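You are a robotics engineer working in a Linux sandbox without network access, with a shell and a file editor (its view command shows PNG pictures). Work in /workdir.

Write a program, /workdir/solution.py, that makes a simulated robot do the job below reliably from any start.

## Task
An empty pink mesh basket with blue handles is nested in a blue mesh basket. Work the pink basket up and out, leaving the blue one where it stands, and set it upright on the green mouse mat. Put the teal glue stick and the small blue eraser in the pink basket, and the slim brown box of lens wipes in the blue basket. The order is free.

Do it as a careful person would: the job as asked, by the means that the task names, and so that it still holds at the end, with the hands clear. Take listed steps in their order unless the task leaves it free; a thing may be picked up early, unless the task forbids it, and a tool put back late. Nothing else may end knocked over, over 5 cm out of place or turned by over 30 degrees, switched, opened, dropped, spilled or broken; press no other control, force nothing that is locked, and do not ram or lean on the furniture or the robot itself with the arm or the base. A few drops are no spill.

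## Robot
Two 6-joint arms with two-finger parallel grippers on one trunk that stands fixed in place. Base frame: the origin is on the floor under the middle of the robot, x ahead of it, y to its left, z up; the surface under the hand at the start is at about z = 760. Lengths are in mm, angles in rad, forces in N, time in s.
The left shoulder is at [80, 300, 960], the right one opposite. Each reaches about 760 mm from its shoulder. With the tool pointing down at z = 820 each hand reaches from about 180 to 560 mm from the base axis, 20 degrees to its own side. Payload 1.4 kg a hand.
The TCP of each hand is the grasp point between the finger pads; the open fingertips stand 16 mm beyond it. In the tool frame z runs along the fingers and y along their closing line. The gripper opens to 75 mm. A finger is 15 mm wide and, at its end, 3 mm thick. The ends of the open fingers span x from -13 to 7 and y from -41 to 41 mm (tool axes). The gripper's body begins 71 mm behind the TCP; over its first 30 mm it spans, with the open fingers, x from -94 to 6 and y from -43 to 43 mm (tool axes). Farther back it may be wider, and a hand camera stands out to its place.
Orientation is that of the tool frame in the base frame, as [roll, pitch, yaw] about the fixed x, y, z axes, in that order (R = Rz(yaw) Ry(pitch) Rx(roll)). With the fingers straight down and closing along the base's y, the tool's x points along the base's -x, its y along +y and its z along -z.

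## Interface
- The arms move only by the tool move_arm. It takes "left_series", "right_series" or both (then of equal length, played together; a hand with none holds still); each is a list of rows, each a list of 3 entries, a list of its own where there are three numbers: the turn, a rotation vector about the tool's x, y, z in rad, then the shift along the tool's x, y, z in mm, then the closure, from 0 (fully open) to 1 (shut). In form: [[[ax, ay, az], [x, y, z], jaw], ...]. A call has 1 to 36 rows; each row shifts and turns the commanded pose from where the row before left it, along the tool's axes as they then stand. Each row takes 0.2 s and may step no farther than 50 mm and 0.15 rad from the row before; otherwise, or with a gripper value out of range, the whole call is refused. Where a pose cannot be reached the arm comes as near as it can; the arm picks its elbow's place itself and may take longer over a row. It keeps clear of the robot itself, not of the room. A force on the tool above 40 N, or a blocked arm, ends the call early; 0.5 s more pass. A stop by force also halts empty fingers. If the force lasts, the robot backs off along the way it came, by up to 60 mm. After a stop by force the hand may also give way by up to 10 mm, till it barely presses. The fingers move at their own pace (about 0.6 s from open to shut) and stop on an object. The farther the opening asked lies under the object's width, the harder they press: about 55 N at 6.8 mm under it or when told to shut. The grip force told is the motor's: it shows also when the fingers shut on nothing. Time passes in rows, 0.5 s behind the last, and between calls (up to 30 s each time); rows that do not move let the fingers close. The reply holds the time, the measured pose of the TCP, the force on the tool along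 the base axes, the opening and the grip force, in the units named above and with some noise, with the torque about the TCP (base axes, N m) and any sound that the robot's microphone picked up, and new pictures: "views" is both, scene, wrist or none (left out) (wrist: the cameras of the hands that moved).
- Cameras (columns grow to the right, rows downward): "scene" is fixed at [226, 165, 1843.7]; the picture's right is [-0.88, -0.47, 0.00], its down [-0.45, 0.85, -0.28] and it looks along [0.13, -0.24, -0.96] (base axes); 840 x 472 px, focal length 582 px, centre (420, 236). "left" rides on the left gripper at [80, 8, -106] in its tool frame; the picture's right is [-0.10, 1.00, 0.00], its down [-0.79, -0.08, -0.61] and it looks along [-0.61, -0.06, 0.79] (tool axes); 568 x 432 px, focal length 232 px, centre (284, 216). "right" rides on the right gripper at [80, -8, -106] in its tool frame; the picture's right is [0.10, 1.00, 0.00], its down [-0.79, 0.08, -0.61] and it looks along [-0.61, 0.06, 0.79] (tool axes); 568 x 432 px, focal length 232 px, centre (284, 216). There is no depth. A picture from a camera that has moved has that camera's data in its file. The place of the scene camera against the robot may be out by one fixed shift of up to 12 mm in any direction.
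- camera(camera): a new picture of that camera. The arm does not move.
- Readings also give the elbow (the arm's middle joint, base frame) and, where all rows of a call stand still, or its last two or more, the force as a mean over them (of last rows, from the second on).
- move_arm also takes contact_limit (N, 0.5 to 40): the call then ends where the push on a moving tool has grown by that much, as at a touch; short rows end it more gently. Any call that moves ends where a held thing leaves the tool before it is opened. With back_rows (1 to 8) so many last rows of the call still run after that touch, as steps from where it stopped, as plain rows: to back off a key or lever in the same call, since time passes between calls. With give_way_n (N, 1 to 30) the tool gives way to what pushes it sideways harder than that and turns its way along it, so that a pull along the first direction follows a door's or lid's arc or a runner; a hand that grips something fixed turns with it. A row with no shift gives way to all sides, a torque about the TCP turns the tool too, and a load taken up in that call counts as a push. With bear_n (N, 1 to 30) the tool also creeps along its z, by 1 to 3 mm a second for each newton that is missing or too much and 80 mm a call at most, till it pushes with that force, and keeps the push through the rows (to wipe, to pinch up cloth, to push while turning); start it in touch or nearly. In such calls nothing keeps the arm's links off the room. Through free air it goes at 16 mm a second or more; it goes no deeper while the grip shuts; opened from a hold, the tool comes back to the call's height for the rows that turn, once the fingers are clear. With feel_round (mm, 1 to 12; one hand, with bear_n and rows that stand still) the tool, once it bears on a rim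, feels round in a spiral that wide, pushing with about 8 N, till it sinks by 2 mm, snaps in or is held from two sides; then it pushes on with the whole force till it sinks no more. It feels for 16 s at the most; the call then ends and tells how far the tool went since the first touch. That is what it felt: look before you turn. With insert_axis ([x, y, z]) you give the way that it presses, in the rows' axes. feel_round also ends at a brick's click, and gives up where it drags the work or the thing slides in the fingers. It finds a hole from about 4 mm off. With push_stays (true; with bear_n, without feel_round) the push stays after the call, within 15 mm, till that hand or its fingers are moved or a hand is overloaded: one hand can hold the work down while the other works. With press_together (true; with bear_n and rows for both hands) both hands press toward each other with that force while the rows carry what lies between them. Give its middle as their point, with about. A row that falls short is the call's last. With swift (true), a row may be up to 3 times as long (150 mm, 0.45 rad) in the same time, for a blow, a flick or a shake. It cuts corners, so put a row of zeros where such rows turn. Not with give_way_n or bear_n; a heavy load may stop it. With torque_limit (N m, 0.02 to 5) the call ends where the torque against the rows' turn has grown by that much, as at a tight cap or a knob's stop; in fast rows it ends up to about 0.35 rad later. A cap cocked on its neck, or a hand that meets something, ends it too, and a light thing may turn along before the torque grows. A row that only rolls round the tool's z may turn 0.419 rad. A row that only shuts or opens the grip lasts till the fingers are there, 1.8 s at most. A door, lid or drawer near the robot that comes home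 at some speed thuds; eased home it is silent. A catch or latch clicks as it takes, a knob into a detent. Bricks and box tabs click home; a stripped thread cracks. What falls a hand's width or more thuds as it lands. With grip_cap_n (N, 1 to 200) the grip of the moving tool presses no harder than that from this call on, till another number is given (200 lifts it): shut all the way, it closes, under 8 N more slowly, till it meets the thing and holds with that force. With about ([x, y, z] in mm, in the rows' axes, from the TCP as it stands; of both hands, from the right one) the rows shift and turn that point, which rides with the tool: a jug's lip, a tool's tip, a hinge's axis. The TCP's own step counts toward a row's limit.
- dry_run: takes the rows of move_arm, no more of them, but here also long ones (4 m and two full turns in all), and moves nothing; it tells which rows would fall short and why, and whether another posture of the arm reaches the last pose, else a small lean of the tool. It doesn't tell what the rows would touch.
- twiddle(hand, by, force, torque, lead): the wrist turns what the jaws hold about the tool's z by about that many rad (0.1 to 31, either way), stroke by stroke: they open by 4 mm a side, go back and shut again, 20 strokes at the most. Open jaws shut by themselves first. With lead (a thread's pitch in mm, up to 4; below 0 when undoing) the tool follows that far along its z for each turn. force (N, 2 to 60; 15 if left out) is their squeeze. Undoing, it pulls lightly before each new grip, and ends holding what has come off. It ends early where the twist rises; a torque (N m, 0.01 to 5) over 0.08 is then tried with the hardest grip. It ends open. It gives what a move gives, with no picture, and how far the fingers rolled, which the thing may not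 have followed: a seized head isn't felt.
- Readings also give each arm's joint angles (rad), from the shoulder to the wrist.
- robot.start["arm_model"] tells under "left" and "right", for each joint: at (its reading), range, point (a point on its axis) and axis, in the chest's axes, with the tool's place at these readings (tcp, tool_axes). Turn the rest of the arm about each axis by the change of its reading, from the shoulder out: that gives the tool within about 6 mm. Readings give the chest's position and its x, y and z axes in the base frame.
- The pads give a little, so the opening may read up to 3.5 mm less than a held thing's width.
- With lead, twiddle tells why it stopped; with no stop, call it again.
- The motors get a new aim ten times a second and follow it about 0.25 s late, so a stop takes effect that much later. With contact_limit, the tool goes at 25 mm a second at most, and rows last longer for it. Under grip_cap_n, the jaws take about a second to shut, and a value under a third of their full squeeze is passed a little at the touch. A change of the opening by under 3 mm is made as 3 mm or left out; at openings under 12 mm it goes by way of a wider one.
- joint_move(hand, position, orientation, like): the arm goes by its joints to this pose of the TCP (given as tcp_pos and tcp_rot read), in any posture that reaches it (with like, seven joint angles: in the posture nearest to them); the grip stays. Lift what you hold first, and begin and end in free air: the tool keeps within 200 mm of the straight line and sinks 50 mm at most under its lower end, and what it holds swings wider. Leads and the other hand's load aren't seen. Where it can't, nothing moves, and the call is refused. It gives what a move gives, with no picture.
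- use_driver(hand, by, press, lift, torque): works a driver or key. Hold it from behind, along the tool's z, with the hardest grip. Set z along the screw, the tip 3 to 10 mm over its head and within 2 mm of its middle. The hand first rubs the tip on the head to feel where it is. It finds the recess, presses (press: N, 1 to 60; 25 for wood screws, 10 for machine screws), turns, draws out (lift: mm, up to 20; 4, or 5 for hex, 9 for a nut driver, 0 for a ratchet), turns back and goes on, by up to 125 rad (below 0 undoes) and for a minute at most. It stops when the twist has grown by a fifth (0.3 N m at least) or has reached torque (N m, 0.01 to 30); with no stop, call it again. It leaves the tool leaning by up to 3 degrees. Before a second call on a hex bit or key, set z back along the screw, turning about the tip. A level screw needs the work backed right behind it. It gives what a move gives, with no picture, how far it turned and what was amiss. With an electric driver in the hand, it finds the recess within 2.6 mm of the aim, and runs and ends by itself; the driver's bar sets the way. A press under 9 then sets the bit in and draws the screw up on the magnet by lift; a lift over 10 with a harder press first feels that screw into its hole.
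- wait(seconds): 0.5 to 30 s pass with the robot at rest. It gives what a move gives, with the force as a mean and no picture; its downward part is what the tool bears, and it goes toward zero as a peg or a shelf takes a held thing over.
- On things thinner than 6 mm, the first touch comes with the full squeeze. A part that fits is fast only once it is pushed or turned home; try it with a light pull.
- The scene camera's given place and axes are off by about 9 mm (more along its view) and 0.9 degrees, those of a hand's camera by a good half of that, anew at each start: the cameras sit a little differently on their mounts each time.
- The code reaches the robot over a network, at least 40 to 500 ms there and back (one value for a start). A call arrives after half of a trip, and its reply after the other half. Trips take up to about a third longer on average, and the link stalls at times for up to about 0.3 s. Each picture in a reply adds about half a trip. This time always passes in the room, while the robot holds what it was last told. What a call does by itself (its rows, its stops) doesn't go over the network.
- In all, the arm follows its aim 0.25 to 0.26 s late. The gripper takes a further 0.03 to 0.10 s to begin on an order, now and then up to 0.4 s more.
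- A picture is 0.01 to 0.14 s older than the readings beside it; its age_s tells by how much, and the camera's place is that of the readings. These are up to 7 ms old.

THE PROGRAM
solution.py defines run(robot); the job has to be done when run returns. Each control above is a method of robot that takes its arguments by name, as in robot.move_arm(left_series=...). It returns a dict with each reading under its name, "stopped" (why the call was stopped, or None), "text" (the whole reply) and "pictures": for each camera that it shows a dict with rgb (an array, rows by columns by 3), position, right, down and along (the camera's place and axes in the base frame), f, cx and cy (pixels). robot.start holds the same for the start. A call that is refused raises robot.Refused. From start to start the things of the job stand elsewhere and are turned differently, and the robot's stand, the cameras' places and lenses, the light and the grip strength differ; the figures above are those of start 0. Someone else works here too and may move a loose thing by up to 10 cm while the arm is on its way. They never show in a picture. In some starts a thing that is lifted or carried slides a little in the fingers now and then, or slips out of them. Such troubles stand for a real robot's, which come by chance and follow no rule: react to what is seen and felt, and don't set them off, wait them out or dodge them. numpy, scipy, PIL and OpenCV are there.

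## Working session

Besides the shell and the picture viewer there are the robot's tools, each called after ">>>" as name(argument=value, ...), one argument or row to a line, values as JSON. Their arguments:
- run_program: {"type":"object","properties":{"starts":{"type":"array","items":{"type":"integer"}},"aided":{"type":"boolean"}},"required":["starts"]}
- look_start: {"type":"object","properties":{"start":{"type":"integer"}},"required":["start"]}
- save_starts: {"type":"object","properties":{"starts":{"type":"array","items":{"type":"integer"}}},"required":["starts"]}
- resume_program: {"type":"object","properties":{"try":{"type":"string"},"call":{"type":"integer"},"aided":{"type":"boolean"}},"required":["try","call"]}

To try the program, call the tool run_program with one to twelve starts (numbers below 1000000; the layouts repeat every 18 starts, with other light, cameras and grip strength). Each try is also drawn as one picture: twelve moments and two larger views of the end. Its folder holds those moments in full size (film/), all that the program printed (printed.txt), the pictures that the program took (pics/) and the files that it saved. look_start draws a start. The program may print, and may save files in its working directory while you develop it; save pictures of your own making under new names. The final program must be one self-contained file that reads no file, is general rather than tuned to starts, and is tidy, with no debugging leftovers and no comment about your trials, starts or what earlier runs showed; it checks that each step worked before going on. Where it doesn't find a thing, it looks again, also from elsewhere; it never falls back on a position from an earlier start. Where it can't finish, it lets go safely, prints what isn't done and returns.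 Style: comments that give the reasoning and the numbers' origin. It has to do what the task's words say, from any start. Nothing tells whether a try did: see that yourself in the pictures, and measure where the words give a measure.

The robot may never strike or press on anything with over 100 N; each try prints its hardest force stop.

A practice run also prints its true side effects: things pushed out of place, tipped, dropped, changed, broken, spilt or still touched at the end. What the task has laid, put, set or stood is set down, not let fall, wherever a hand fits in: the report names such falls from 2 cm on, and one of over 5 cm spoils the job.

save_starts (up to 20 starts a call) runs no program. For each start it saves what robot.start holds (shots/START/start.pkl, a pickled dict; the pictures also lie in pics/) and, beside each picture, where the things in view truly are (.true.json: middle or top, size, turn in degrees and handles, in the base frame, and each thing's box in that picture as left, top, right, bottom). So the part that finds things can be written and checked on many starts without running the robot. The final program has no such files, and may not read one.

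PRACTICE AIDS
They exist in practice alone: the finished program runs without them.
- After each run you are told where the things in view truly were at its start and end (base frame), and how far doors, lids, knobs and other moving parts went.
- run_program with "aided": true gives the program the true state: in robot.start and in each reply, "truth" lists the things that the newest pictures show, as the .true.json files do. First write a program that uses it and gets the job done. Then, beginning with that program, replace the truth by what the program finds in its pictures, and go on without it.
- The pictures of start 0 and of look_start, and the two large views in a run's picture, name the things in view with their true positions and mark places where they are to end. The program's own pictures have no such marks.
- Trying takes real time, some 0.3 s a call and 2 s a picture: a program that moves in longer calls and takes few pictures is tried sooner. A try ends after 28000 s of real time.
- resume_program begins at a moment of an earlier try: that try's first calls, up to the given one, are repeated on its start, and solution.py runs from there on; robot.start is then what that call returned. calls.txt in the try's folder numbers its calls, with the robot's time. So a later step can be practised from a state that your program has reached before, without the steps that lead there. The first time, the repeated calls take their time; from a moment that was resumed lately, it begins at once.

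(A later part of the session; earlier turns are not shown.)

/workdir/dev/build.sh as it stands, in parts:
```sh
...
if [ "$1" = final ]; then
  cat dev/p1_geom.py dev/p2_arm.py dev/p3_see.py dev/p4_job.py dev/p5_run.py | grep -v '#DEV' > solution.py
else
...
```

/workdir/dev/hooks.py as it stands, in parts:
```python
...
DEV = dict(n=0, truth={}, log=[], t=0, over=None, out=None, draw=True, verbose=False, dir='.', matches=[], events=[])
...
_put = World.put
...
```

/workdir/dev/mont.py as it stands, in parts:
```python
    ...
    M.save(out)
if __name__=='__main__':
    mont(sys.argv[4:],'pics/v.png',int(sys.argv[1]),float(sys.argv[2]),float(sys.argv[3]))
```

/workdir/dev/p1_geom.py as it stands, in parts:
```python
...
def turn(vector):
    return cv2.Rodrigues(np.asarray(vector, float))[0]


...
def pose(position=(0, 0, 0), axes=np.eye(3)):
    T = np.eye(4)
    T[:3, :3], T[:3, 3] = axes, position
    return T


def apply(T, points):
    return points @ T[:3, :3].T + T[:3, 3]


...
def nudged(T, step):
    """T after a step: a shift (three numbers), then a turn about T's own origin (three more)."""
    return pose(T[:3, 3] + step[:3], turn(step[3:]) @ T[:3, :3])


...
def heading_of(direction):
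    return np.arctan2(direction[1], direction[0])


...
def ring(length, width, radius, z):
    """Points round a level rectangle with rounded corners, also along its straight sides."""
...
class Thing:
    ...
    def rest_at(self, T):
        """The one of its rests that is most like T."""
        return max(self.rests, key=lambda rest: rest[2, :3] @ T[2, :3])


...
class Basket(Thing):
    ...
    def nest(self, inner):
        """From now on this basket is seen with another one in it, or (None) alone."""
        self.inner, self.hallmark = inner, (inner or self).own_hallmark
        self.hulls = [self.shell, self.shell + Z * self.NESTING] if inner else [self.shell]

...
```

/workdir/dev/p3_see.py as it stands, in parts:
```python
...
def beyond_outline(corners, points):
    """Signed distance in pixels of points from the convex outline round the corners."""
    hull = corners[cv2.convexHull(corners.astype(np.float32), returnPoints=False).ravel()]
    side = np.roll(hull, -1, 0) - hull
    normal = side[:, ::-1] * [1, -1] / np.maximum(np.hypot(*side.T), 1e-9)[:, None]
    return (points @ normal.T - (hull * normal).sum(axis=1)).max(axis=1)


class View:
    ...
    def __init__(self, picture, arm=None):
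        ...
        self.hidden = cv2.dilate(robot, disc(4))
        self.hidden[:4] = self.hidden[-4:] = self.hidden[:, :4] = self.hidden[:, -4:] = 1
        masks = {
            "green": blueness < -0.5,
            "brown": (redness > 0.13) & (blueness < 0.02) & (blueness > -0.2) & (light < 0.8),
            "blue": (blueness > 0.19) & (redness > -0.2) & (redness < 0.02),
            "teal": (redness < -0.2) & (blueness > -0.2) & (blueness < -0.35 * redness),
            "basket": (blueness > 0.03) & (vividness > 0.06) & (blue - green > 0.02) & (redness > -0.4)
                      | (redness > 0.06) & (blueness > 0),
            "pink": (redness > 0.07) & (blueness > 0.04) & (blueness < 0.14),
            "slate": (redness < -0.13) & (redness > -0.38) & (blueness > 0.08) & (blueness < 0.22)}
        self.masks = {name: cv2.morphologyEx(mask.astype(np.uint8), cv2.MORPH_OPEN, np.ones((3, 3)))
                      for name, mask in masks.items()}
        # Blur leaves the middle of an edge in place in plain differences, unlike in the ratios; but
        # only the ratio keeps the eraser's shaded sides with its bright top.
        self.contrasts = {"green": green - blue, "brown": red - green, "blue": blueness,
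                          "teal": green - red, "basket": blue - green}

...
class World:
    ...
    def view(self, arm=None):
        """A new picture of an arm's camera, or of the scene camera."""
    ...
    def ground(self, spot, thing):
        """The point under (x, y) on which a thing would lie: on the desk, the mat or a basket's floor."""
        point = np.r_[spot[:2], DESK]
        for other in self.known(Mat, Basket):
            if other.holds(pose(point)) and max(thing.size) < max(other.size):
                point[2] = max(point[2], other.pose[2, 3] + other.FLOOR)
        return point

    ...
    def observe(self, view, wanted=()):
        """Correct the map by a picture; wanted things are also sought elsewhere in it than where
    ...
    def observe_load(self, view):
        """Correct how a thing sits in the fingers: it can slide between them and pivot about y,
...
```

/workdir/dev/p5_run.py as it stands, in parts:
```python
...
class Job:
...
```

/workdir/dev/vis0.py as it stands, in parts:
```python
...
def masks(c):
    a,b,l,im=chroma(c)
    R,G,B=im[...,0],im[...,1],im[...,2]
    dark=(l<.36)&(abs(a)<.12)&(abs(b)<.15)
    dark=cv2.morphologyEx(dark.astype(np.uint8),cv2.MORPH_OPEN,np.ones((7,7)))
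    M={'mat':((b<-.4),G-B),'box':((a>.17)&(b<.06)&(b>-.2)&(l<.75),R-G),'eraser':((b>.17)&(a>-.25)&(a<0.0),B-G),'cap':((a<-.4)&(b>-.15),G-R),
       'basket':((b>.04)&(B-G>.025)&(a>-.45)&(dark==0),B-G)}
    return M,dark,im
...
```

View /workdir/pics/v.png

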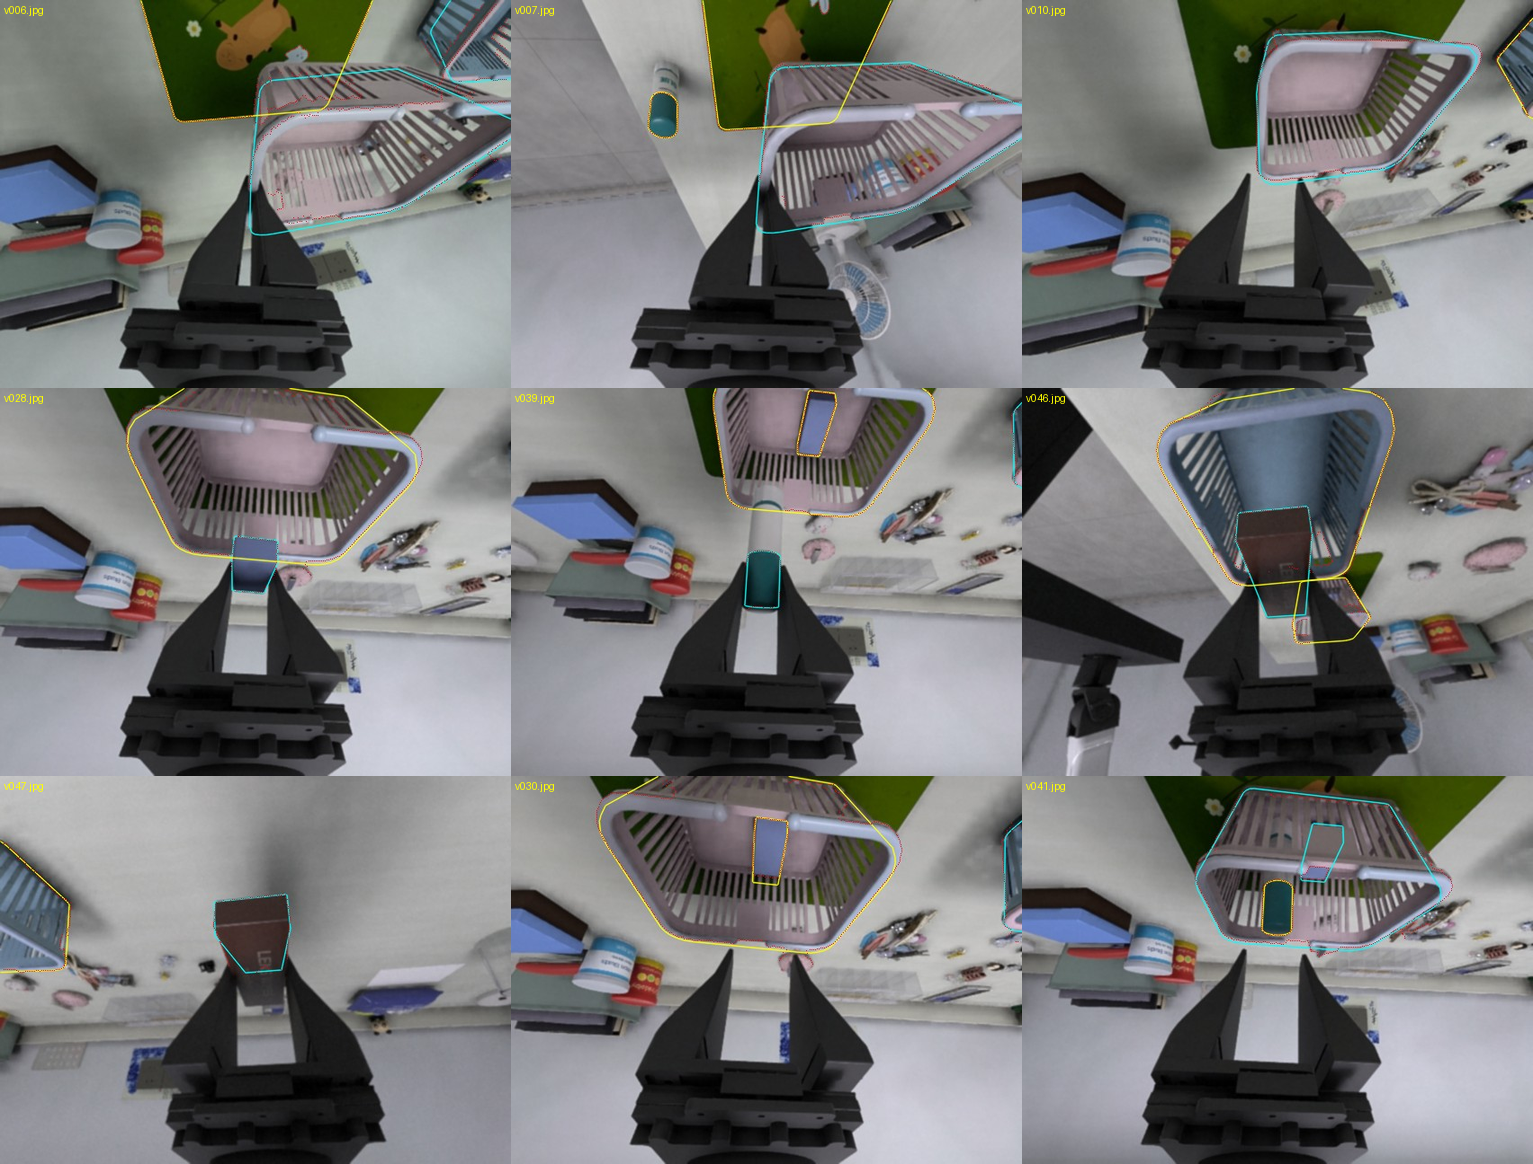

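```bash
cd /workdir
cat > dev/replay.py <<'E'
"""Replay the pictures of recorded runs through the present perception code."""
import sys, os, pickle, types, glob
os.chdir('/workdir'); sys.path.insert(0, 'dev')
def code(extra=''):
    m = types.ModuleType('sol')
    src = ''.join(open(f'dev/{p}.py').read() for p in ('p1_geom', 'p2_arm', 'p3_see', 'p4_job', 'p5_run', 'hooks'))
    exec(compile(src + extra, 'sol', 'exec'), m.__dict__); return m
class Fake:
    Refused = RuntimeError
    def __init__(s, start): s.start = start
    def camera(s, camera): return s.reply
def replay(run, S, out=None, draw=True, upto=999, each=None):
    log, events = pickle.load(open(f'{run}/log.pkl', 'rb'))
    d = out or f'off/{os.path.basename(run)}'; os.makedirs(d, exist_ok=True)
    S.DEV.update(n=0, dir=d, out=None, draw=draw, events=[])
    r = Fake(log[0][2]); job = S.Job(r); W = job.world
    by = {t.name: t for t in W.things}; arms = {a.side: a for a in W.arms}
    for e in events:
        for side, (read, q, opening, load, hold) in e['arms'].items():
            a = arms[side]; a.read, a.q, a.opening = read, q, opening
            if load and (a.load is not by[load]): a.hold = hold; by[load].pose = None
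            a.load = by[load] if load else None
        if 'put' in e:
            a = arms[e['side']]; t = by[e['put']]; T = a.tool @ e['hold']; rest = t.rest_at(T)
            yaw = S.heading_of((T @ S.np.linalg.inv(rest))[:3, 0])
            S._put(W, t, S.pose(W.ground(T[:3, 3], t), S.turn(S.Z * yaw)) @ rest); continue
        if e['n'] > upto: break
        if bool(job.blue.inner) != e['nested']: job.blue.nest(job.pink if e['nested'] else None)
        r.reply = e['reply']; S.DEV['n'] = e['n'] - 1
        a = arms.get(e['side'])
        v = W.view(a)
        if a and a.load: W.observe_load(v)
        seen = W.observe(v, [by[n] for n in e.get('wanted', [])])
        if each: each(e, job, v, seen)
    return job
if __name__ == '__main__':
    S = code()
    for run in sys.argv[1:]: replay(run, S)
E
time python3 dev/replay.py runs/008_start0; cut -c1-200 off/008_start0/dev.txt | head -30
```

```text
  V1 scene: gree q0.98/1.0 [ 570 -280  760]; blue q0.97/1.0 [515   0 760]; box  q0.87/1.0 e[26 1 0]1d; eras q0.84/1.0 e[28 -1 0]-0d; glue q0.87/1.0 e[28 -1 0] 
      fit blue basket q 0.85 maha 28.2 [ 7.8 -3.6 -1.3] [-0.6  2.1 -1.1] [-8.3 -5.3] 0.3
  V2 right: gree q0.97/0.5 e[19 0 -1]-0d; blue q0.85/0.9 e[14 1 0]1d; box  q0.93/0.4 e[15 2 0]1d 
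  V3 right: gree q0.98/0.7 e[17 1 -1]0d; blue q0.76/1.0 e[13 0 0]1d 
    load pink basket q 0.37 [-8.3  2.3  2.8] [-1.7  4.2 -2.8] tilt 3 e[ 20 -14 -5]4d tilt4
      fit green mouse mat q 0.99 maha 35.7 [-2.5  7.4  4.3] [ 1.5  0.3 -0.5] [-4.4 -6.4] -0.5
  V6 right: gree q0.99/0.4 e[ 15 -17 -1]0d; blue q0.32/0.3 NO; pink q0.37/0.8 NO 
    load pink basket q 0.55 [-2.4 -0.1 -0.2] [-1.3  2.5 -0.8] tilt 2 e[ 8 -11 9]2d tilt1
  V7 right: gree q1.00/0.4 e[11 -6 -1]-1d; pink q0.55/0.8 NO; glue q0.94/1.0 e[ 9 -5 0] 
    load pink basket q 0.27 [-6.3  1.4 15.2] [ 7.6 -0.5 -1.6] tilt 8 e[ 17 -5 -16]-1d tilt2
  V8 right: gree q0.99/0.4 e[ 9 -9 -1]-1d; blue q0.44/0.3 NO; pink q0.27/0.9 NO 
  V10 right: blue q0.79/0.5 [500  -3 760]; pink q0.37/1.0 NO -pink
  V11 scene: gree q0.95/0.7 [ 547 -286  760]; blue q1.00/1.0 [498  -3 760]; pink q0.83/1.0 e[ 8 -7 0]-1d; box  q0.88/1.0 e[16 -3 0]-1d; eras q0.84/1.0 e[ 7 -3 0]-2d; glue q0.87/1.0 e[ 4 -3 0] 
  V12 right: gree q0.98/0.3 e[ 4 -9 -1]-1d; blue q0.83/0.5 [498  -3 760]; pink q0.35/1.0 NO -pink
  V13 scene: gree q0.96/0.7 [ 545 -288  760]; blue q1.00/1.0 [497  -4 760]; pink q0.84/1.0 e[ 6 -9 0]-1d; box  q0.87/1.0 e[17 -4 0]-1d; eras q0.85/1.0 e[ 6 -3 0]-2d; glue q0.87/1.0 e[ 2 -4 0] 
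  V14 right: gree q0.99/0.3 e[ 3 -8 -1]-1d; blue q0.76/0.5 [497  -3 760]; pink q0.38/1.0 NO -pink
  V15 scene: gree q0.96/0.7 [ 544 -288  760]; blue q0.99/1.0 [497  -4 760]; pink q0.82/1.0 e[ 5 -9 0]-1d; box  q0.87/1.0 e[17 -3 0]-1d; eras q0.85/1.0 e[ 5 -3 0]-2d; glue q0.87/1.0 e[ 1 -4 0] 
  V16 right: gree q0.99/0.3 e[ 3 -8 -1]-1d; blue q0.80/0.5 [497  -3 760]; pink q0.37/1.0 NO -pink
  V17 scene: gree q0.96/0.7 [ 543 -288  760]; blue q1.00/1.0 [497  -4 760]; pink q0.82/1.0 e[ 5 -9 0]-2d; box  q0.88/1.0 e[17 -3 0]-1d; eras q0.85/1.0 e[ 4 -3 0]-2d; glue q0.87/1.0 e[ 1 -4 0] 
  V18 right: gree q0.99/0.3 e[ 2 -8 -1]-1d; blue q0.83/0.5 [497  -3 760]; pink q0.37/1.0 NO -pink
  V19 scene: gree q0.96/0.7 [ 543 -288  760]; blue q1.00/1.0 [497  -4 760]; pink q0.83/1.0 e[ 4 -9 0]-2d; box  q0.88/1.0 e[17 -4 0]-1d; eras q0.85/1.0 e[ 4 -3 0]-2d; glue q0.87/1.0 e[ 0 -4 0] 
  V20 right: gree q0.99/0.3 e[ 2 -8 -1]-1d; blue q0.78/0.5 [497  -3 760]; pink q0.38/1.0 NO -pink
  V21 scene: gree q0.96/0.7 [ 542 -288  760]; blue q1.00/1.0 [496  -4 760]; pink q0.83/1.0 e[ 4 -9 0]-2d; box  q0.88/1.0 e[16 -4 0]-1d; eras q0.85/1.0 e[ 4 -3 0]-2d; glue q0.87/1.0 e[ 0 -4 0] 
  V22 right: gree q0.99/0.3 e[ 2 -8 -1]-1d; blue q0.77/0.5 [497  -3 760]; pink q0.36/1.0 NO -pink
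  V23 scene: gree q0.96/0.7 [ 542 -288  760]; blue q1.00/1.0 [496  -4 760]; pink q0.81/1.0 e[ 4 -9 0]-2d; box  q0.87/1.0 e[16 -4 0]-1d; eras q0.85/1.0 e[ 3 -3 0]-2d; glue q0.86/1.0 e[ 0 -4 0] 
  V24 right: gree q0.97/0.7 e[-1 -6 -1]-2d; blue q0.70/0.6 e[ 9 -5 0]-1d; pink q0.37/0.8 NO; eras q0.91/1.0 e[1 0 0]-3d; glue q0.90/0.5 e[-3 -4 0] 
  V25 right: gree q0.98/0.6 e[-2 -6 -1]-2d; blue q0.73/0.6 e[ 8 -6 0]-1d; pink q0.29/0.6 NO; eras q0.86/0.9 e[1 0 0]-3d; glue q0.92/0.4 e[-2 -4 0] 
    load eraser q 0.87 [ 1.2 -0.8  5.1] [0.4 0.8 0.9] tilt 1 e[ 3 -11 -3]-2d tilt1
  V28 right: pink q0.49/0.7 e[ 1 -10 0]-2d; eras q0.87/0.8 NO 
  V30 right: blue q0.56/0.5 NO; pink q0.49/0.8 e[ 1 -10 0]-3d; eras q0.74/1.0 e[ 7 -10 0]-2d 
real	0m13.841s
user	0m12.017s
sys	0m0.728s
```

```bash
cd /workdir && cat > dev/t17.py <<'E'
import sys; sys.path.insert(0,'dev')
from replay import *
import numpy as np, cv2
S=code(); ims=[]
want={10:(230,0,568,230),28:(110,0,480,230),41:(170,0,508,230),7:(230,40,568,290)}
def each(e,job,v,seen):
    if e['n'] in want:
        x0,y0,x1,y1=want[e['n']]; x1=x0+338;y1=y0+230
        im=cv2.imread(f"off/008_start0/v{e['n']:03d}.jpg")[y0:y1,x0:x1]
        red,green,blue=v.rgb.transpose(2,0,1)
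        a,b=[np.log((c+.04)/(green+.04)) for c in (red,blue)]
        ch=np.dstack([b*900+128,128+0*a,a*900+128]).clip(0,255).astype(np.uint8)[y0:y1,x0:x1]
        m=np.dstack([v.masks['basket']*255]*3)[y0:y1,x0:x1]
        ims.append(cv2.resize(np.hstack([im,ch,m]),None,fx=1.6,fy=1.6,interpolation=cv2.INTER_CUBIC))
replay('runs/008_start0',S,upto=41,each=each)
cv2.imwrite('pics/v.png',np.vstack(ims))
E
python3 dev/t17.py
```

```text
(no output)
```

View /workdir/pics/v.png

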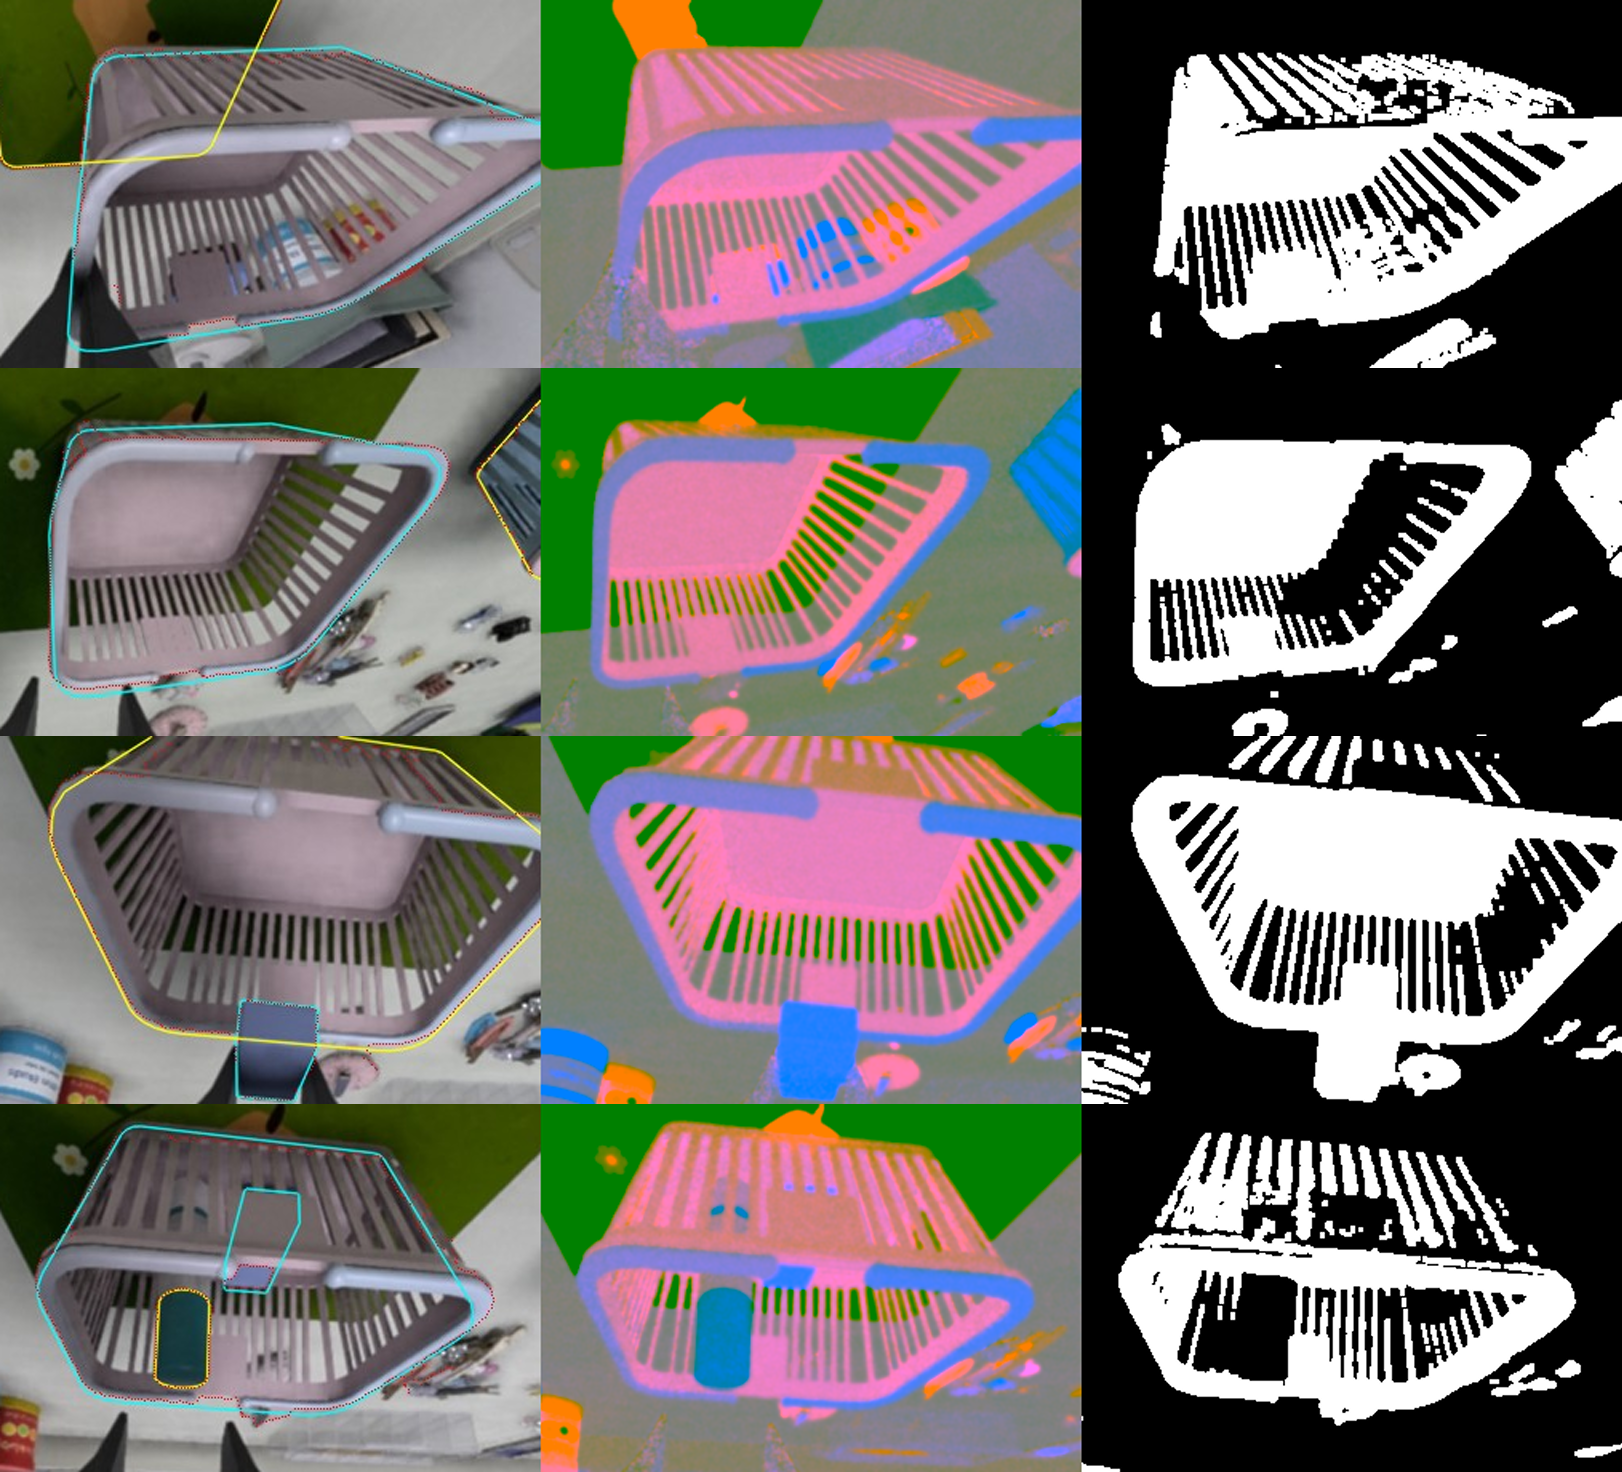

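```bash
cd /workdir && python3 - <<'E'
import re
p='dev/p3_see.py'; s=open(p).read()
s=s.replace('''                      | (redness > 0.06) & (blueness > 0),''','''                      | (redness > 0.05) & (blueness > -0.25),   # the mat's light turns pink walls yellowish''')
s=s.replace('''"teal": green - red, "basket": blue - green}''','''"teal": green - red, "basket": blue - green + np.abs(red - green)}''')
open(p,'w').write(s)
E
cat > dev/t18.py <<'E'
import sys; sys.path.insert(0,'dev')
from replay import *
import numpy as np, cv2
from scipy.optimize import least_squares
S=code(); obs=[]
def each(e,job,v,seen):
    if not e['side']: return
    best={}
    for m in S.DEV['matches']:
        if isinstance(m[0],S.Basket) and (m[0] not in best or m[3]>best[m[0]][3]): best[m[0]]=m
    for t,edge,T,q,vis in best.values():
        if vis>.55 and q>.3 and np.linalg.norm(T[:3,3])<330: obs.append((e['n'],t.name,bool(t.inner),edge[::3],T,v.f,v.centre))
replay('runs/008_start0',S,each=each,draw=False)
pickle.dump(obs,open('off/obs.pkl','wb')); print([(o[0],o[1][:4]) for o in obs])
E
python3 dev/t18.py
cat > dev/t19.py <<'E'
import sys; sys.path.insert(0,'dev')
from replay import *
import numpy as np, cv2
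from scipy.optimize import least_squares
np.set_printoptions(precision=1,suppress=True,linewidth=170)
S=code(); obs=pickle.load(open('off/obs.pkl','rb'))
keep=[2,3,7,10,12,24,25,28,30,31,32,35,39,41,42,46,50,54,62,64,74,86]
obs=[o for o in obs if o[0] in keep]
def hulls(p,nested):
    fl,fw,fr,wl,ww,wr,rw,rr,z0,z1=p
    h=[np.vstack([S.ring(fl,fw,fr,0),S.ring(wl,ww,wr,z0)]),
       np.vstack([S.ring(162,126,rr-1,z0),S.ring(164,rw,rr,z1-3),S.ring(164-2,rw-2,rr-1,z1-.7),S.ring(164-6,rw-6,rr-3,z1)])]
    return h+[a+S.Z*40 for a in h] if nested else h
def res(o,H,d):
    T=S.nudged(o[4],d[:6]); out=[]
    for h in H:
        P=S.apply(T,h); P=P[P[:,2]>10]; out.append(S.beyond_outline(o[6]+o[5]*P[:,:2]/P[:,2:],o[3]))
    return np.min(out,0)-d[6]
p0=np.array([121,90,10.5,156,120,20,128,23,75,84.])
sc=np.r_[1,1,1,.01,.01,.01,.3]
def fit1(o,H,d0):
    return least_squares(lambda d: np.r_[res(o,H,d),d[6]*10,d[:6]/sc[:6]/10],d0,loss='cauchy',f_scale=1.,x_scale=sc,diff_step=None,max_nfev=25).x
D=[np.zeros(7) for o in obs]; p=p0.copy()
from scipy.sparse import lil_matrix
def allres(x):
    H={n:hulls(x[:10],n) for n in (False,True)}
    return np.concatenate([np.r_[res(o,H[o[2]],x[10+7*i:17+7*i]),x[16+7*i]*10] for i,o in enumerate(obs)]+[(x[:10]-p0)/5])
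H={n:hulls(p,n) for n in (False,True)}
D=[fit1(o,H[o[2]],d) for o,d in zip(obs,D)]
x=np.r_[p,np.concatenate(D)]; n=len(allres(x)); sp=lil_matrix((n,len(x))); sp[:,:10]=1; k=0
for i,o in enumerate(obs): sp[k:k+len(o[3])+1,10+7*i:17+7*i]=1; k+=len(o[3])+1
r=least_squares(allres,x,jac_sparsity=sp,loss='cauchy',f_scale=1.,x_scale=np.r_[np.ones(10),np.tile(sc,len(obs))],max_nfev=60)
print(r.x[:10]); H={n:hulls(r.x[:10],n) for n in (False,True)}
for i,o in enumerate(obs):
    d=r.x[10+7*i:17+7*i]; e=res(o,H[o[2]],d); print(o[0],o[1][:4],len(e),'in1.5 %.2f'%np.mean(abs(e)<1.5),'med %.2f'%np.median(abs(e)),d[:3],d[3:6]/S.DEG,'%.2f'%d[6])
E
time python3 dev/t19.py
```

```text
[(2, 'blue'), (3, 'blue'), (6, 'pink'), (7, 'pink'), (8, 'pink'), (10, 'pink'), (12, 'pink'), (14, 'pink'), (16, 'pink'), (18, 'pink'), (20, 'pink'), (22, 'pink'), (24, 'blue'), (25, 'blue'), (28, 'pink'), (30, 'pink'), (39, 'pink'), (41, 'pink'), (46, 'blue'), (54, 'blue'), (62, 'blue'), (64, 'blue'), (66, 'blue'), (74, 'blue'), (76, 'blue'), (78, 'blue'), (86, 'blue')]
[122.5  88.8  10.1 157.2 120.2  19.4 127.5  23.8  76.3  84.3]
2 blue 206 in1.5 0.80 med 0.30 [-0.5  1.6 -0.2] [-1.4 -0.5  0. ] 0.01
3 blue 245 in1.5 0.79 med 0.47 [ 0.   0.5 -1.4] [-0.1  0.2 -0.1] 0.02
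7 pink 219 in1.5 0.74 med 0.52 [ -7.9   6.3 -17.5] [-1.6 -2.7 -1.5] -9.64
10 pink 239 in1.5 0.67 med 0.79 [ -2.5   6.9 -10.7] [-3.8 -0.7  1.1] -7.45
12 pink 207 in1.5 0.66 med 0.72 [ -2.8   6.9 -12.9] [-1.7  0.1  0.6] -5.10
24 blue 92 in1.5 0.89 med 0.32 [ 5.1 -1.7  8. ] [-5.7 -2.5  2.2] 0.01
25 blue 105 in1.5 0.75 med 0.34 [ 1.3 -1.3  2.8] [-2.1 -2.2 -0.3] -0.02
28 pink 190 in1.5 0.89 med 0.33 [-0.4  4.4 -5.7] [-1.8  0.1 -0.8] -6.43
30 pink 204 in1.5 0.77 med 0.36 [ 0.7  2.8 -4. ] [-0.6  0.9 -0.1] -4.78
39 pink 122 in1.5 0.93 med 0.16 [-0.   1.3 -0.8] [-0.1  0.3 -0.2] 0.01
41 pink 241 in1.5 0.70 med 0.57 [-1.3  4.3 -7. ] [-2.  -0.2 -0.1] -5.94
46 blue 156 in1.5 0.81 med 0.30 [-0.3  1.4 -1.6] [-0.1 -0.2 -0.3] 0.05
54 blue 166 in1.5 0.80 med 0.34 [-0.9  1.4 -1.6] [-0.2 -0.5 -0.6] 0.09
62 blue 150 in1.5 0.83 med 0.22 [-0.7  1.  -1.5] [ 0.1 -0.4 -0.5] 0.03
64 blue 146 in1.5 0.84 med 0.24 [-0.4  1.  -1.6] [ 0.1 -0.2 -0.3] 0.03
74 blue 159 in1.5 0.80 med 0.32 [-0.8  0.9 -1.7] [ 0.1 -0.5 -0.6] 0.08
86 blue 162 in1.5 0.88 med 0.45 [-1.2 -3.4  1.9] [ 1.3 -0.5 -0.7] 4.20
real	0m10.630s
user	0m10.308s
sys	0m0.068s
```

```bash
cd /workdir && sed -i 's/x\[16+7\*i\]\*10\]/np.full(30,x[16+7*i])]/; s/len(o\[3\])+1/len(o[3])+30/g' dev/t19.py && cat >> dev/t19.py <<'E'
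log,events=pickle.load(open('runs/008_start0/log.pkl','rb')); ims=[]
for i,o in enumerate(obs):
    if o[0] not in (7,10,28,41,3,62): continue
    rgb=[e for e in events if e.get('n')==o[0]][0]['reply']['pictures']; rgb=list(rgb.values())[0]['rgb']
    K=2.4; im=cv2.resize(np.clip(rgb*1.5,0,255).astype(np.uint8),None,fx=K,fy=K,interpolation=cv2.INTER_CUBIC)
    T=S.nudged(o[4],r.x[10+7*i:16+7*i])
    for h in H[o[2]]:
        P=S.apply(T,h); c=o[6]+o[5]*P[:,:2]/P[:,2:]
        cv2.polylines(im,[cv2.convexHull(((c*K-.5)*16).astype(np.int32))],True,(255,255,0),1,cv2.LINE_AA,4)
    for u,v in (o[3]*K).astype(int): cv2.circle(im,(u,v),1,(255,0,0),-1)
    x0=int(np.clip(o[3][:,0].mean()*K-420,0,im.shape[1]-840)); y0=int(max(0,o[3][:,1].min()*K-20))
    ims.append(im[y0:y0+520,x0:x0+840])
cv2.imwrite('pics/v.png',np.vstack([np.hstack(ims[k:k+2]) for k in (0,2,4)])[...,::-1])
E
python3 dev/t19.py
```

```text
[122.4  88.7   9.9 157.1 120.1  19.4 127.5  23.8  76.3  84.2]
2 blue 206 in1.5 0.80 med 0.29 [-0.5  1.6 -0.1] [-1.4 -0.6  0. ] 0.02
3 blue 245 in1.5 0.79 med 0.48 [ 0.   0.5 -1.4] [-0.1  0.2 -0.1] 0.02
7 pink 219 in1.5 0.74 med 0.51 [ -7.9   6.3 -17.5] [-1.6 -2.8 -1.5] -9.57
10 pink 239 in1.5 0.67 med 0.78 [ -2.5   6.9 -10.7] [-3.8 -0.7  1.1] -7.36
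12 pink 207 in1.5 0.66 med 0.72 [ -2.8   6.9 -12.8] [-1.7  0.1  0.6] -5.00
24 blue 92 in1.5 0.89 med 0.33 [ 5.  -1.7  8. ] [-5.7 -2.5  2.2] 0.01
25 blue 105 in1.5 0.75 med 0.36 [ 1.2 -1.3  2.9] [-2.1 -2.2 -0.3] -0.03
28 pink 190 in1.5 0.89 med 0.32 [-0.4  4.4 -5.7] [-1.7  0.1 -0.8] -6.33
30 pink 204 in1.5 0.77 med 0.36 [ 0.7  2.8 -3.9] [-0.6  0.8 -0.1] -4.64
39 pink 122 in1.5 0.93 med 0.17 [-0.   1.3 -0.8] [-0.1  0.3 -0.2] 0.03
41 pink 241 in1.5 0.70 med 0.54 [-1.3  4.3 -7. ] [-1.9 -0.2 -0.1] -5.82
46 blue 156 in1.5 0.81 med 0.30 [-0.3  1.4 -1.5] [-0.1 -0.2 -0.3] 0.09
54 blue 166 in1.5 0.79 med 0.32 [-0.9  1.4 -1.6] [-0.2 -0.5 -0.7] 0.13
62 blue 150 in1.5 0.83 med 0.22 [-0.7  0.9 -1.5] [ 0.1 -0.4 -0.5] 0.06
64 blue 146 in1.5 0.84 med 0.25 [-0.4  1.  -1.6] [ 0.1 -0.2 -0.3] 0.06
74 blue 159 in1.5 0.80 med 0.33 [-0.8  0.9 -1.7] [ 0.1 -0.5 -0.6] 0.13
86 blue 162 in1.5 0.88 med 0.44 [-1.3 -3.3  1.8] [ 1.3 -0.6 -0.7] 4.08
```

View /workdir/pics/v.png

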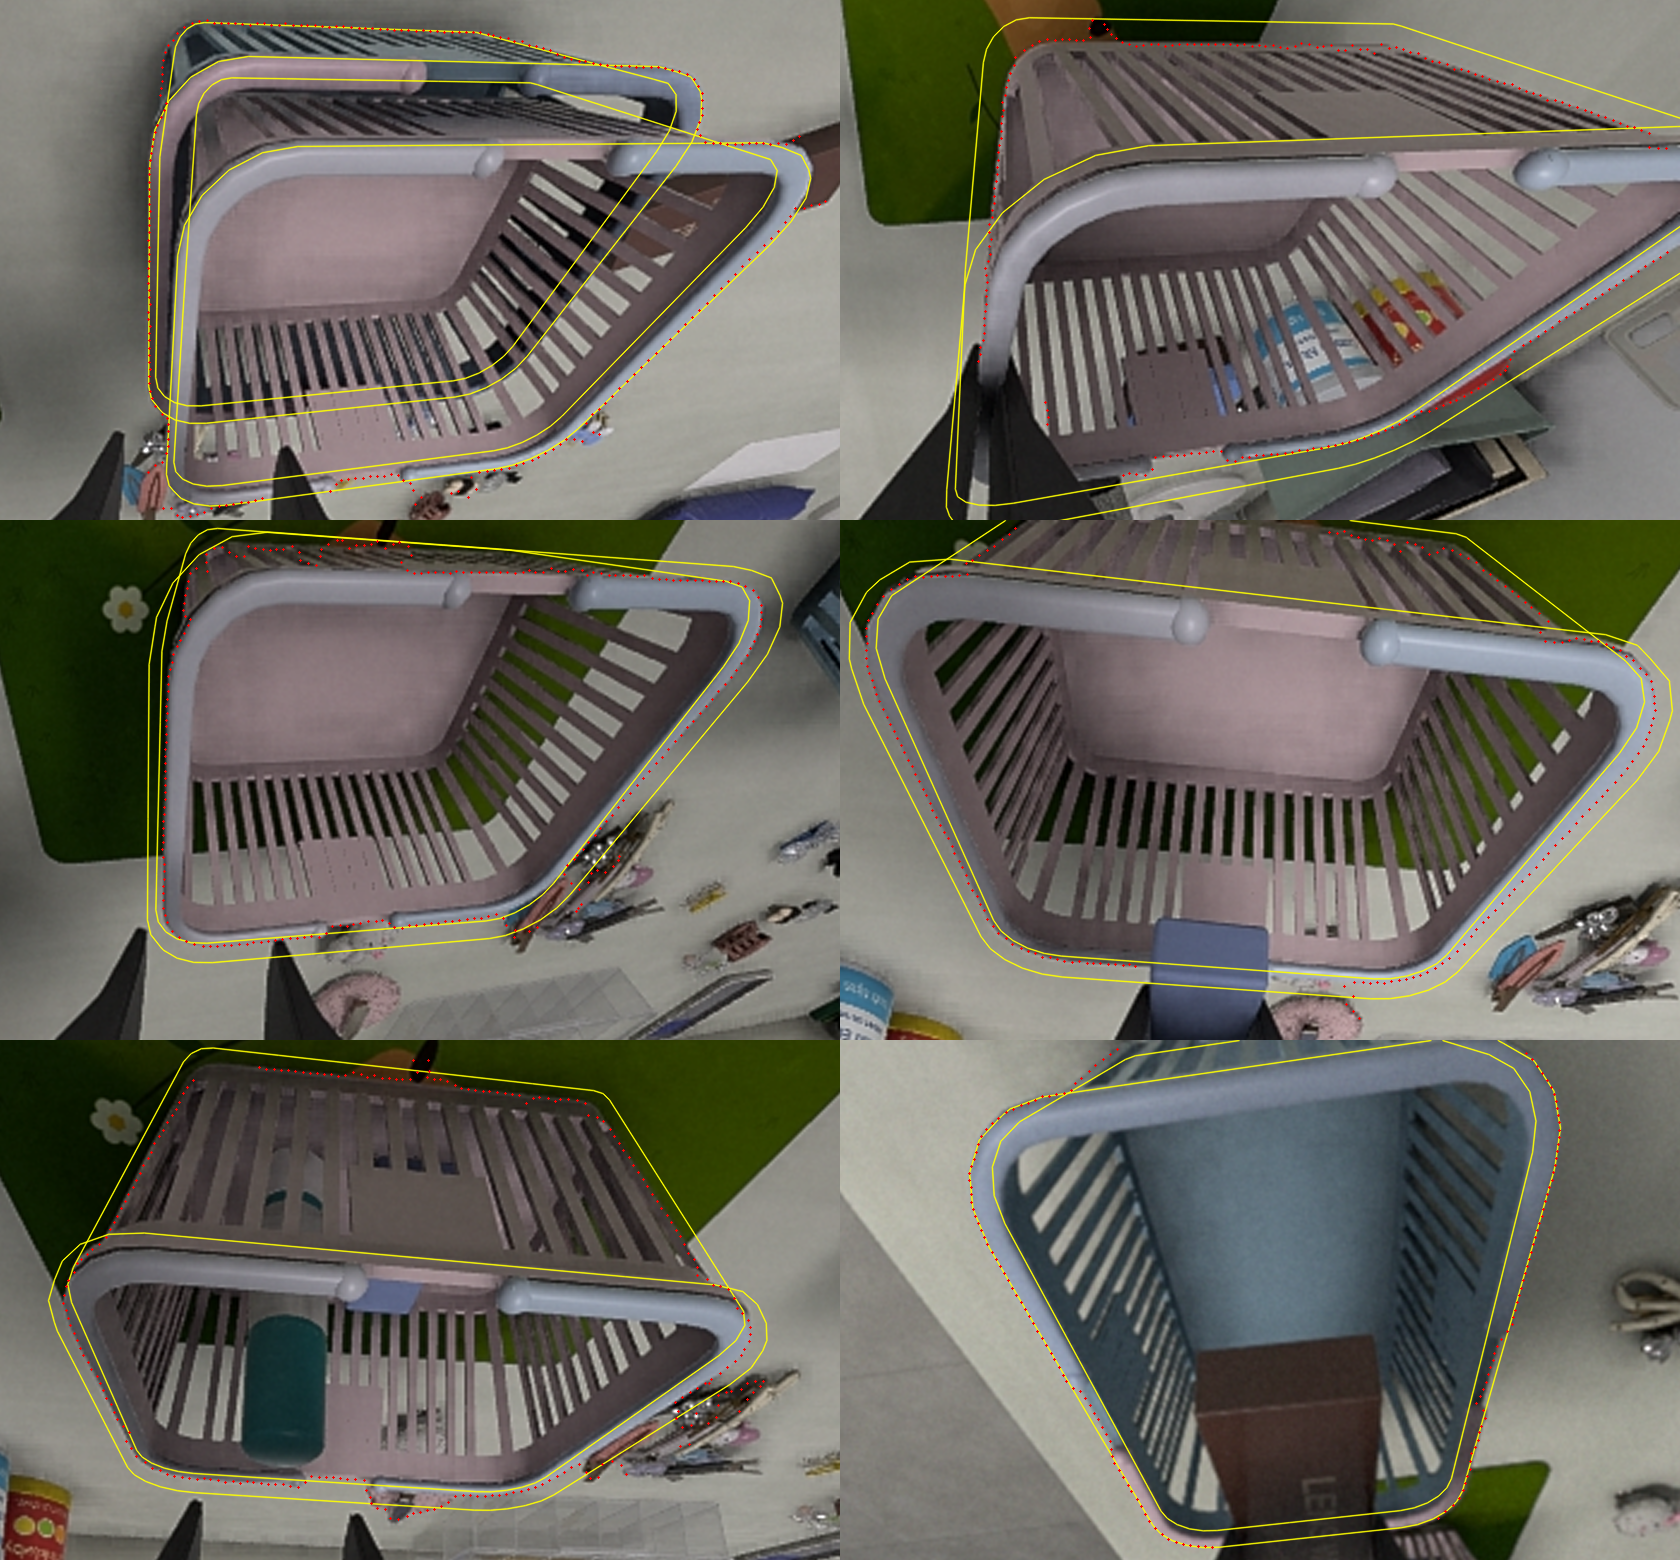

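```bash
cd /workdir && python3 - <<'E'
import json,pickle
for s in (0,5):
    for t in json.load(open(f'shots/{s}/pics/000_scene.true.json'))['things']:
        if 'bask' in t['name']: print(json.dumps(t))
log,events=pickle.load(open('runs/008_start0/log.pkl','rb'))
for e in events:
    if e.get('n') in (10,41,89,90):
        for t in e['reply']['truth']:
            if 'bask' in t['name']: print(e['n'],json.dumps(t))
E
```

```text
{"name": "pink basket", "centre": [490.0, 0.0, 839.0], "size": [162.0, 126.0, 79.0], "yaw": -90.0, "tilt": 0, "foot_top_z": [800.0, 879.0], "box": [267, 187, 363, 289]}
{"name": "pink basket", "top": [490.0, 0.0, 803.0], "size": [116.0, 72.0], "yaw": -90.0}
{"name": "blue basket", "top": [490.0, 0.0, 763.0], "size": [122.0, 82.0], "yaw": -90.0}
{"name": "pink basket right handle", "centre": [490.0, -61.0, 881.0], "handles": [[490.0, -80.0, 881.0]], "moves": "turns", "axis": [-1.0, 0.0, 0.0], "pivot": [490.0, -18.0, 881.0], "now": -0.0, "shut_open": [0.0, 100.0], "box": [289, 183, 367, 245]}
{"name": "pink basket left handle", "centre": [490.0, 61.0, 881.0], "handles": [[490.0, 79.0, 881.0]], "moves": "turns", "axis": [1.0, 0.0, 0.0], "pivot": [490.0, 18.0, 881.0], "now": -0.0, "shut_open": [0.0, 100.0], "box": [263, 225, 344, 289]}
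{"name": "blue basket right handle", "centre": [490.0, -61.0, 842.0], "handles": [[490.0, -80.0, 842.0]], "moves": "turns", "axis": [-1.0, 0.0, 0.0], "pivot": [490.0, -18.0, 842.0], "now": -0.0, "shut_open": [0.0, 100.0], "box": [294, 191, 369, 250]}
{"name": "blue basket left handle", "centre": [490.0, 61.0, 842.0], "handles": [[490.0, 79.0, 842.0]], "moves": "turns", "axis": [1.0, 0.0, 0.0], "pivot": [490.0, 18.0, 842.0], "now": -0.0, "shut_open": [0.0, 100.0], "box": [270, 232, 346, 293]}
{"name": "blue basket", "centre": [490.0, 0.0, 799.0], "size": [162.0, 126.0, 79.0], "yaw": -90.0, "tilt": 0, "foot_top_z": [760.0, 839.0], "box": [273, 195, 369, 294]}
{"name": "pink basket", "centre": [440.0, 100.0, 839.0], "size": [162.0, 126.0, 79.0], "yaw": -90.0, "tilt": 0, "foot_top_z": [800.0, 879.0], "box": [369, 134, 452, 203]}
{"name": "pink basket", "top": [440.0, 100.0, 803.0], "size": [116.0, 72.0], "yaw": -90.0}
{"name": "blue basket", "top": [440.0, 100.0, 763.0], "size": [122.0, 82.0], "yaw": -90.0}
{"name": "pink basket left handle", "centre": [440.0, 161.0, 881.0], "handles": [[440.0, 179.0, 881.0]], "moves": "turns", "axis": [1.0, 0.0, 0.0], "pivot": [440.0, 118.0, 881.0], "now": -0.0, "shut_open": [0.0, 100.0], "box": [368, 131, 414, 191]}
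{"name": "blue basket left handle", "centre": [440.0, 161.0, 842.0], "handles": [[440.0, 179.0, 842.0]], "moves": "turns", "axis": [1.0, 0.0, 0.0], "pivot": [440.0, 118.0, 842.0], "now": -0.0, "shut_open": [0.0, 100.0], "box": [370, 139, 412, 198]}
{"name": "blue basket", "centre": [440.0, 100.0, 799.0], "size": [162.0, 126.0, 79.0], "yaw": -90.0, "tilt": 0, "foot_top_z": [760.0, 839.0], "box": [372, 142, 451, 211]}
{"name": "pink basket right handle", "centre": [440.0, 39.0, 881.0], "handles": [[440.0, 20.0, 881.0]], "moves": "turns", "axis": [-1.0, 0.0, 0.0], "pivot": [440.0, 82.0, 881.0], "now": -0.0, "shut_open": [0.0, 100.0], "box": [410, 140, 456, 201]}
{"name": "blue basket right handle", "centre": [440.0, 39.0, 842.0], "handles": [[440.0, 20.0, 842.0]], "moves": "turns", "axis": [-1.0, 0.0, 0.0], "pivot": [440.0, 82.0, 842.0], "now": -0.0, "shut_open": [0.0, 100.0], "box": [411, 148, 455, 207]}
10 {"name": "pink basket", "centre": [545.0, -276.0, 802.0], "size": [162.0, 126.0, 79.0], "yaw": -91.0, "tilt": 0, "foot_top_z": [762.0, 841.0]}
10 {"name": "pink basket", "top": [545.0, -276.0, 765.0], "size": [116.0, 72.0], "yaw": -91.0}
10 {"name": "blue basket", "top": [487.0, 1.0, 763.0], "size": [122.0, 82.0], "yaw": -91.0}
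10 {"name": "pink basket right handle", "centre": [545.0, -337.0, 844.0], "handles": [[544.0, -356.0, 844.0]], "moves": "turns", "axis": [-1.0, 0.01, 0.0], "pivot": [545.0, -294.0, 844.0], "now": -0.0, "shut_open": [0.0, 100.0]}
10 {"name": "pink basket left handle", "centre": [546.0, -216.0, 844.0], "handles": [[547.0, -197.0, 844.0]], "moves": "turns", "axis": [1.0, -0.01, 0.0], "pivot": [546.0, -258.0, 844.0], "now": -0.0, "shut_open": [0.0, 100.0]}
10 {"name": "blue basket right handle", "centre": [487.0, -60.0, 842.0], "handles": [[487.0, -79.0, 842.0]], "moves": "turns", "axis": [-1.0, 0.01, 0.0], "pivot": [487.0, -17.0, 842.0], "now": -0.0, "shut_open": [0.0, 100.0]}
41 {"name": "pink basket", "centre": [545.0, -276.0, 802.0], "size": [162.0, 126.0, 79.0], "yaw": -91.0, "tilt": 0, "foot_top_z": [762.0, 841.0]}
41 {"name": "pink basket", "top": [545.0, -276.0, 765.0], "size": [116.0, 72.0], "yaw": -91.0}
41 {"name": "blue basket", "top": [487.0, 1.0, 763.0], "size": [122.0, 82.0], "yaw": -91.0}
41 {"name": "pink basket right handle", "centre": [545.0, -337.0, 844.0], "handles": [[544.0, -356.0, 844.0]], "moves": "turns", "axis": [-1.0, 0.01, 0.0], "pivot": [545.0, -294.0, 844.0], "now": -0.0, "shut_open": [0.0, 100.0]}
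41 {"name": "pink basket left handle", "centre": [546.0, -216.0, 844.0], "handles": [[547.0, -197.0, 844.0]], "moves": "turns", "axis": [1.0, -0.01, 0.0], "pivot": [546.0, -258.0, 844.0], "now": -0.0, "shut_open": [0.0, 100.0]}
41 {"name": "blue basket right handle", "centre": [487.0, -60.0, 842.0], "handles": [[487.0, -79.0, 842.0]], "moves": "turns", "axis": [-1.0, 0.01, 0.0], "pivot": [487.0, -17.0, 842.0], "now": -0.0, "shut_open": [0.0, 100.0]}
41 {"name": "blue basket", "centre": [487.0, 1.0, 799.0], "size": [162.0, 126.0, 79.0], "yaw": -91.0, "tilt": 0, "foot_top_z": [760.0, 839.0]}
89 {"name": "pink basket", "centre": [545.0, -276.0, 802.0], "size": [162.0, 126.0, 79.0], "yaw": -91.0, "tilt": 0, "foot_top_z": [762.0, 841.0]}
89 {"name": "pink basket", "top": [545.0, -276.0, 765.0], "size": [116.0, 72.0], "yaw": -91.0}
89 {"name": "blue basket", "top": [487.0, 2.0, 763.0], "size": [122.0, 82.0], "yaw": -91.0}
89 {"name": "pink basket right handle", "centre": [545.0, -337.0, 844.0], "handles": [[544.0, -356.0, 844.0]], "moves": "turns", "axis": [-1.0, 0.01, 0.0], "pivot": [545.0, -294.0, 844.0], "now": -0.0, "shut_open": [0.0, 100.0]}
90 {"name": "pink basket", "centre": [545.0, -276.0, 802.0], "size": [162.0, 126.0, 79.0], "yaw": -91.0, "tilt": 0, "foot_top_z": [762.0, 841.0]}
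90 {"name": "pink basket", "top": [545.0, -276.0, 765.0], "size": [116.0, 72.0], "yaw": -91.0}
90 {"name": "blue basket", "top": [487.0, 2.0, 763.0], "size": [122.0, 82.0], "yaw": -91.0}
90 {"name": "pink basket right handle", "centre": [545.0, -337.0, 844.0], "handles": [[544.0, -356.0, 844.0]], "moves": "turns", "axis": [-1.0, 0.01, 0.0], "pivot": [545.0, -294.0, 844.0], "now": -0.0, "shut_open": [0.0, 100.0]}
```

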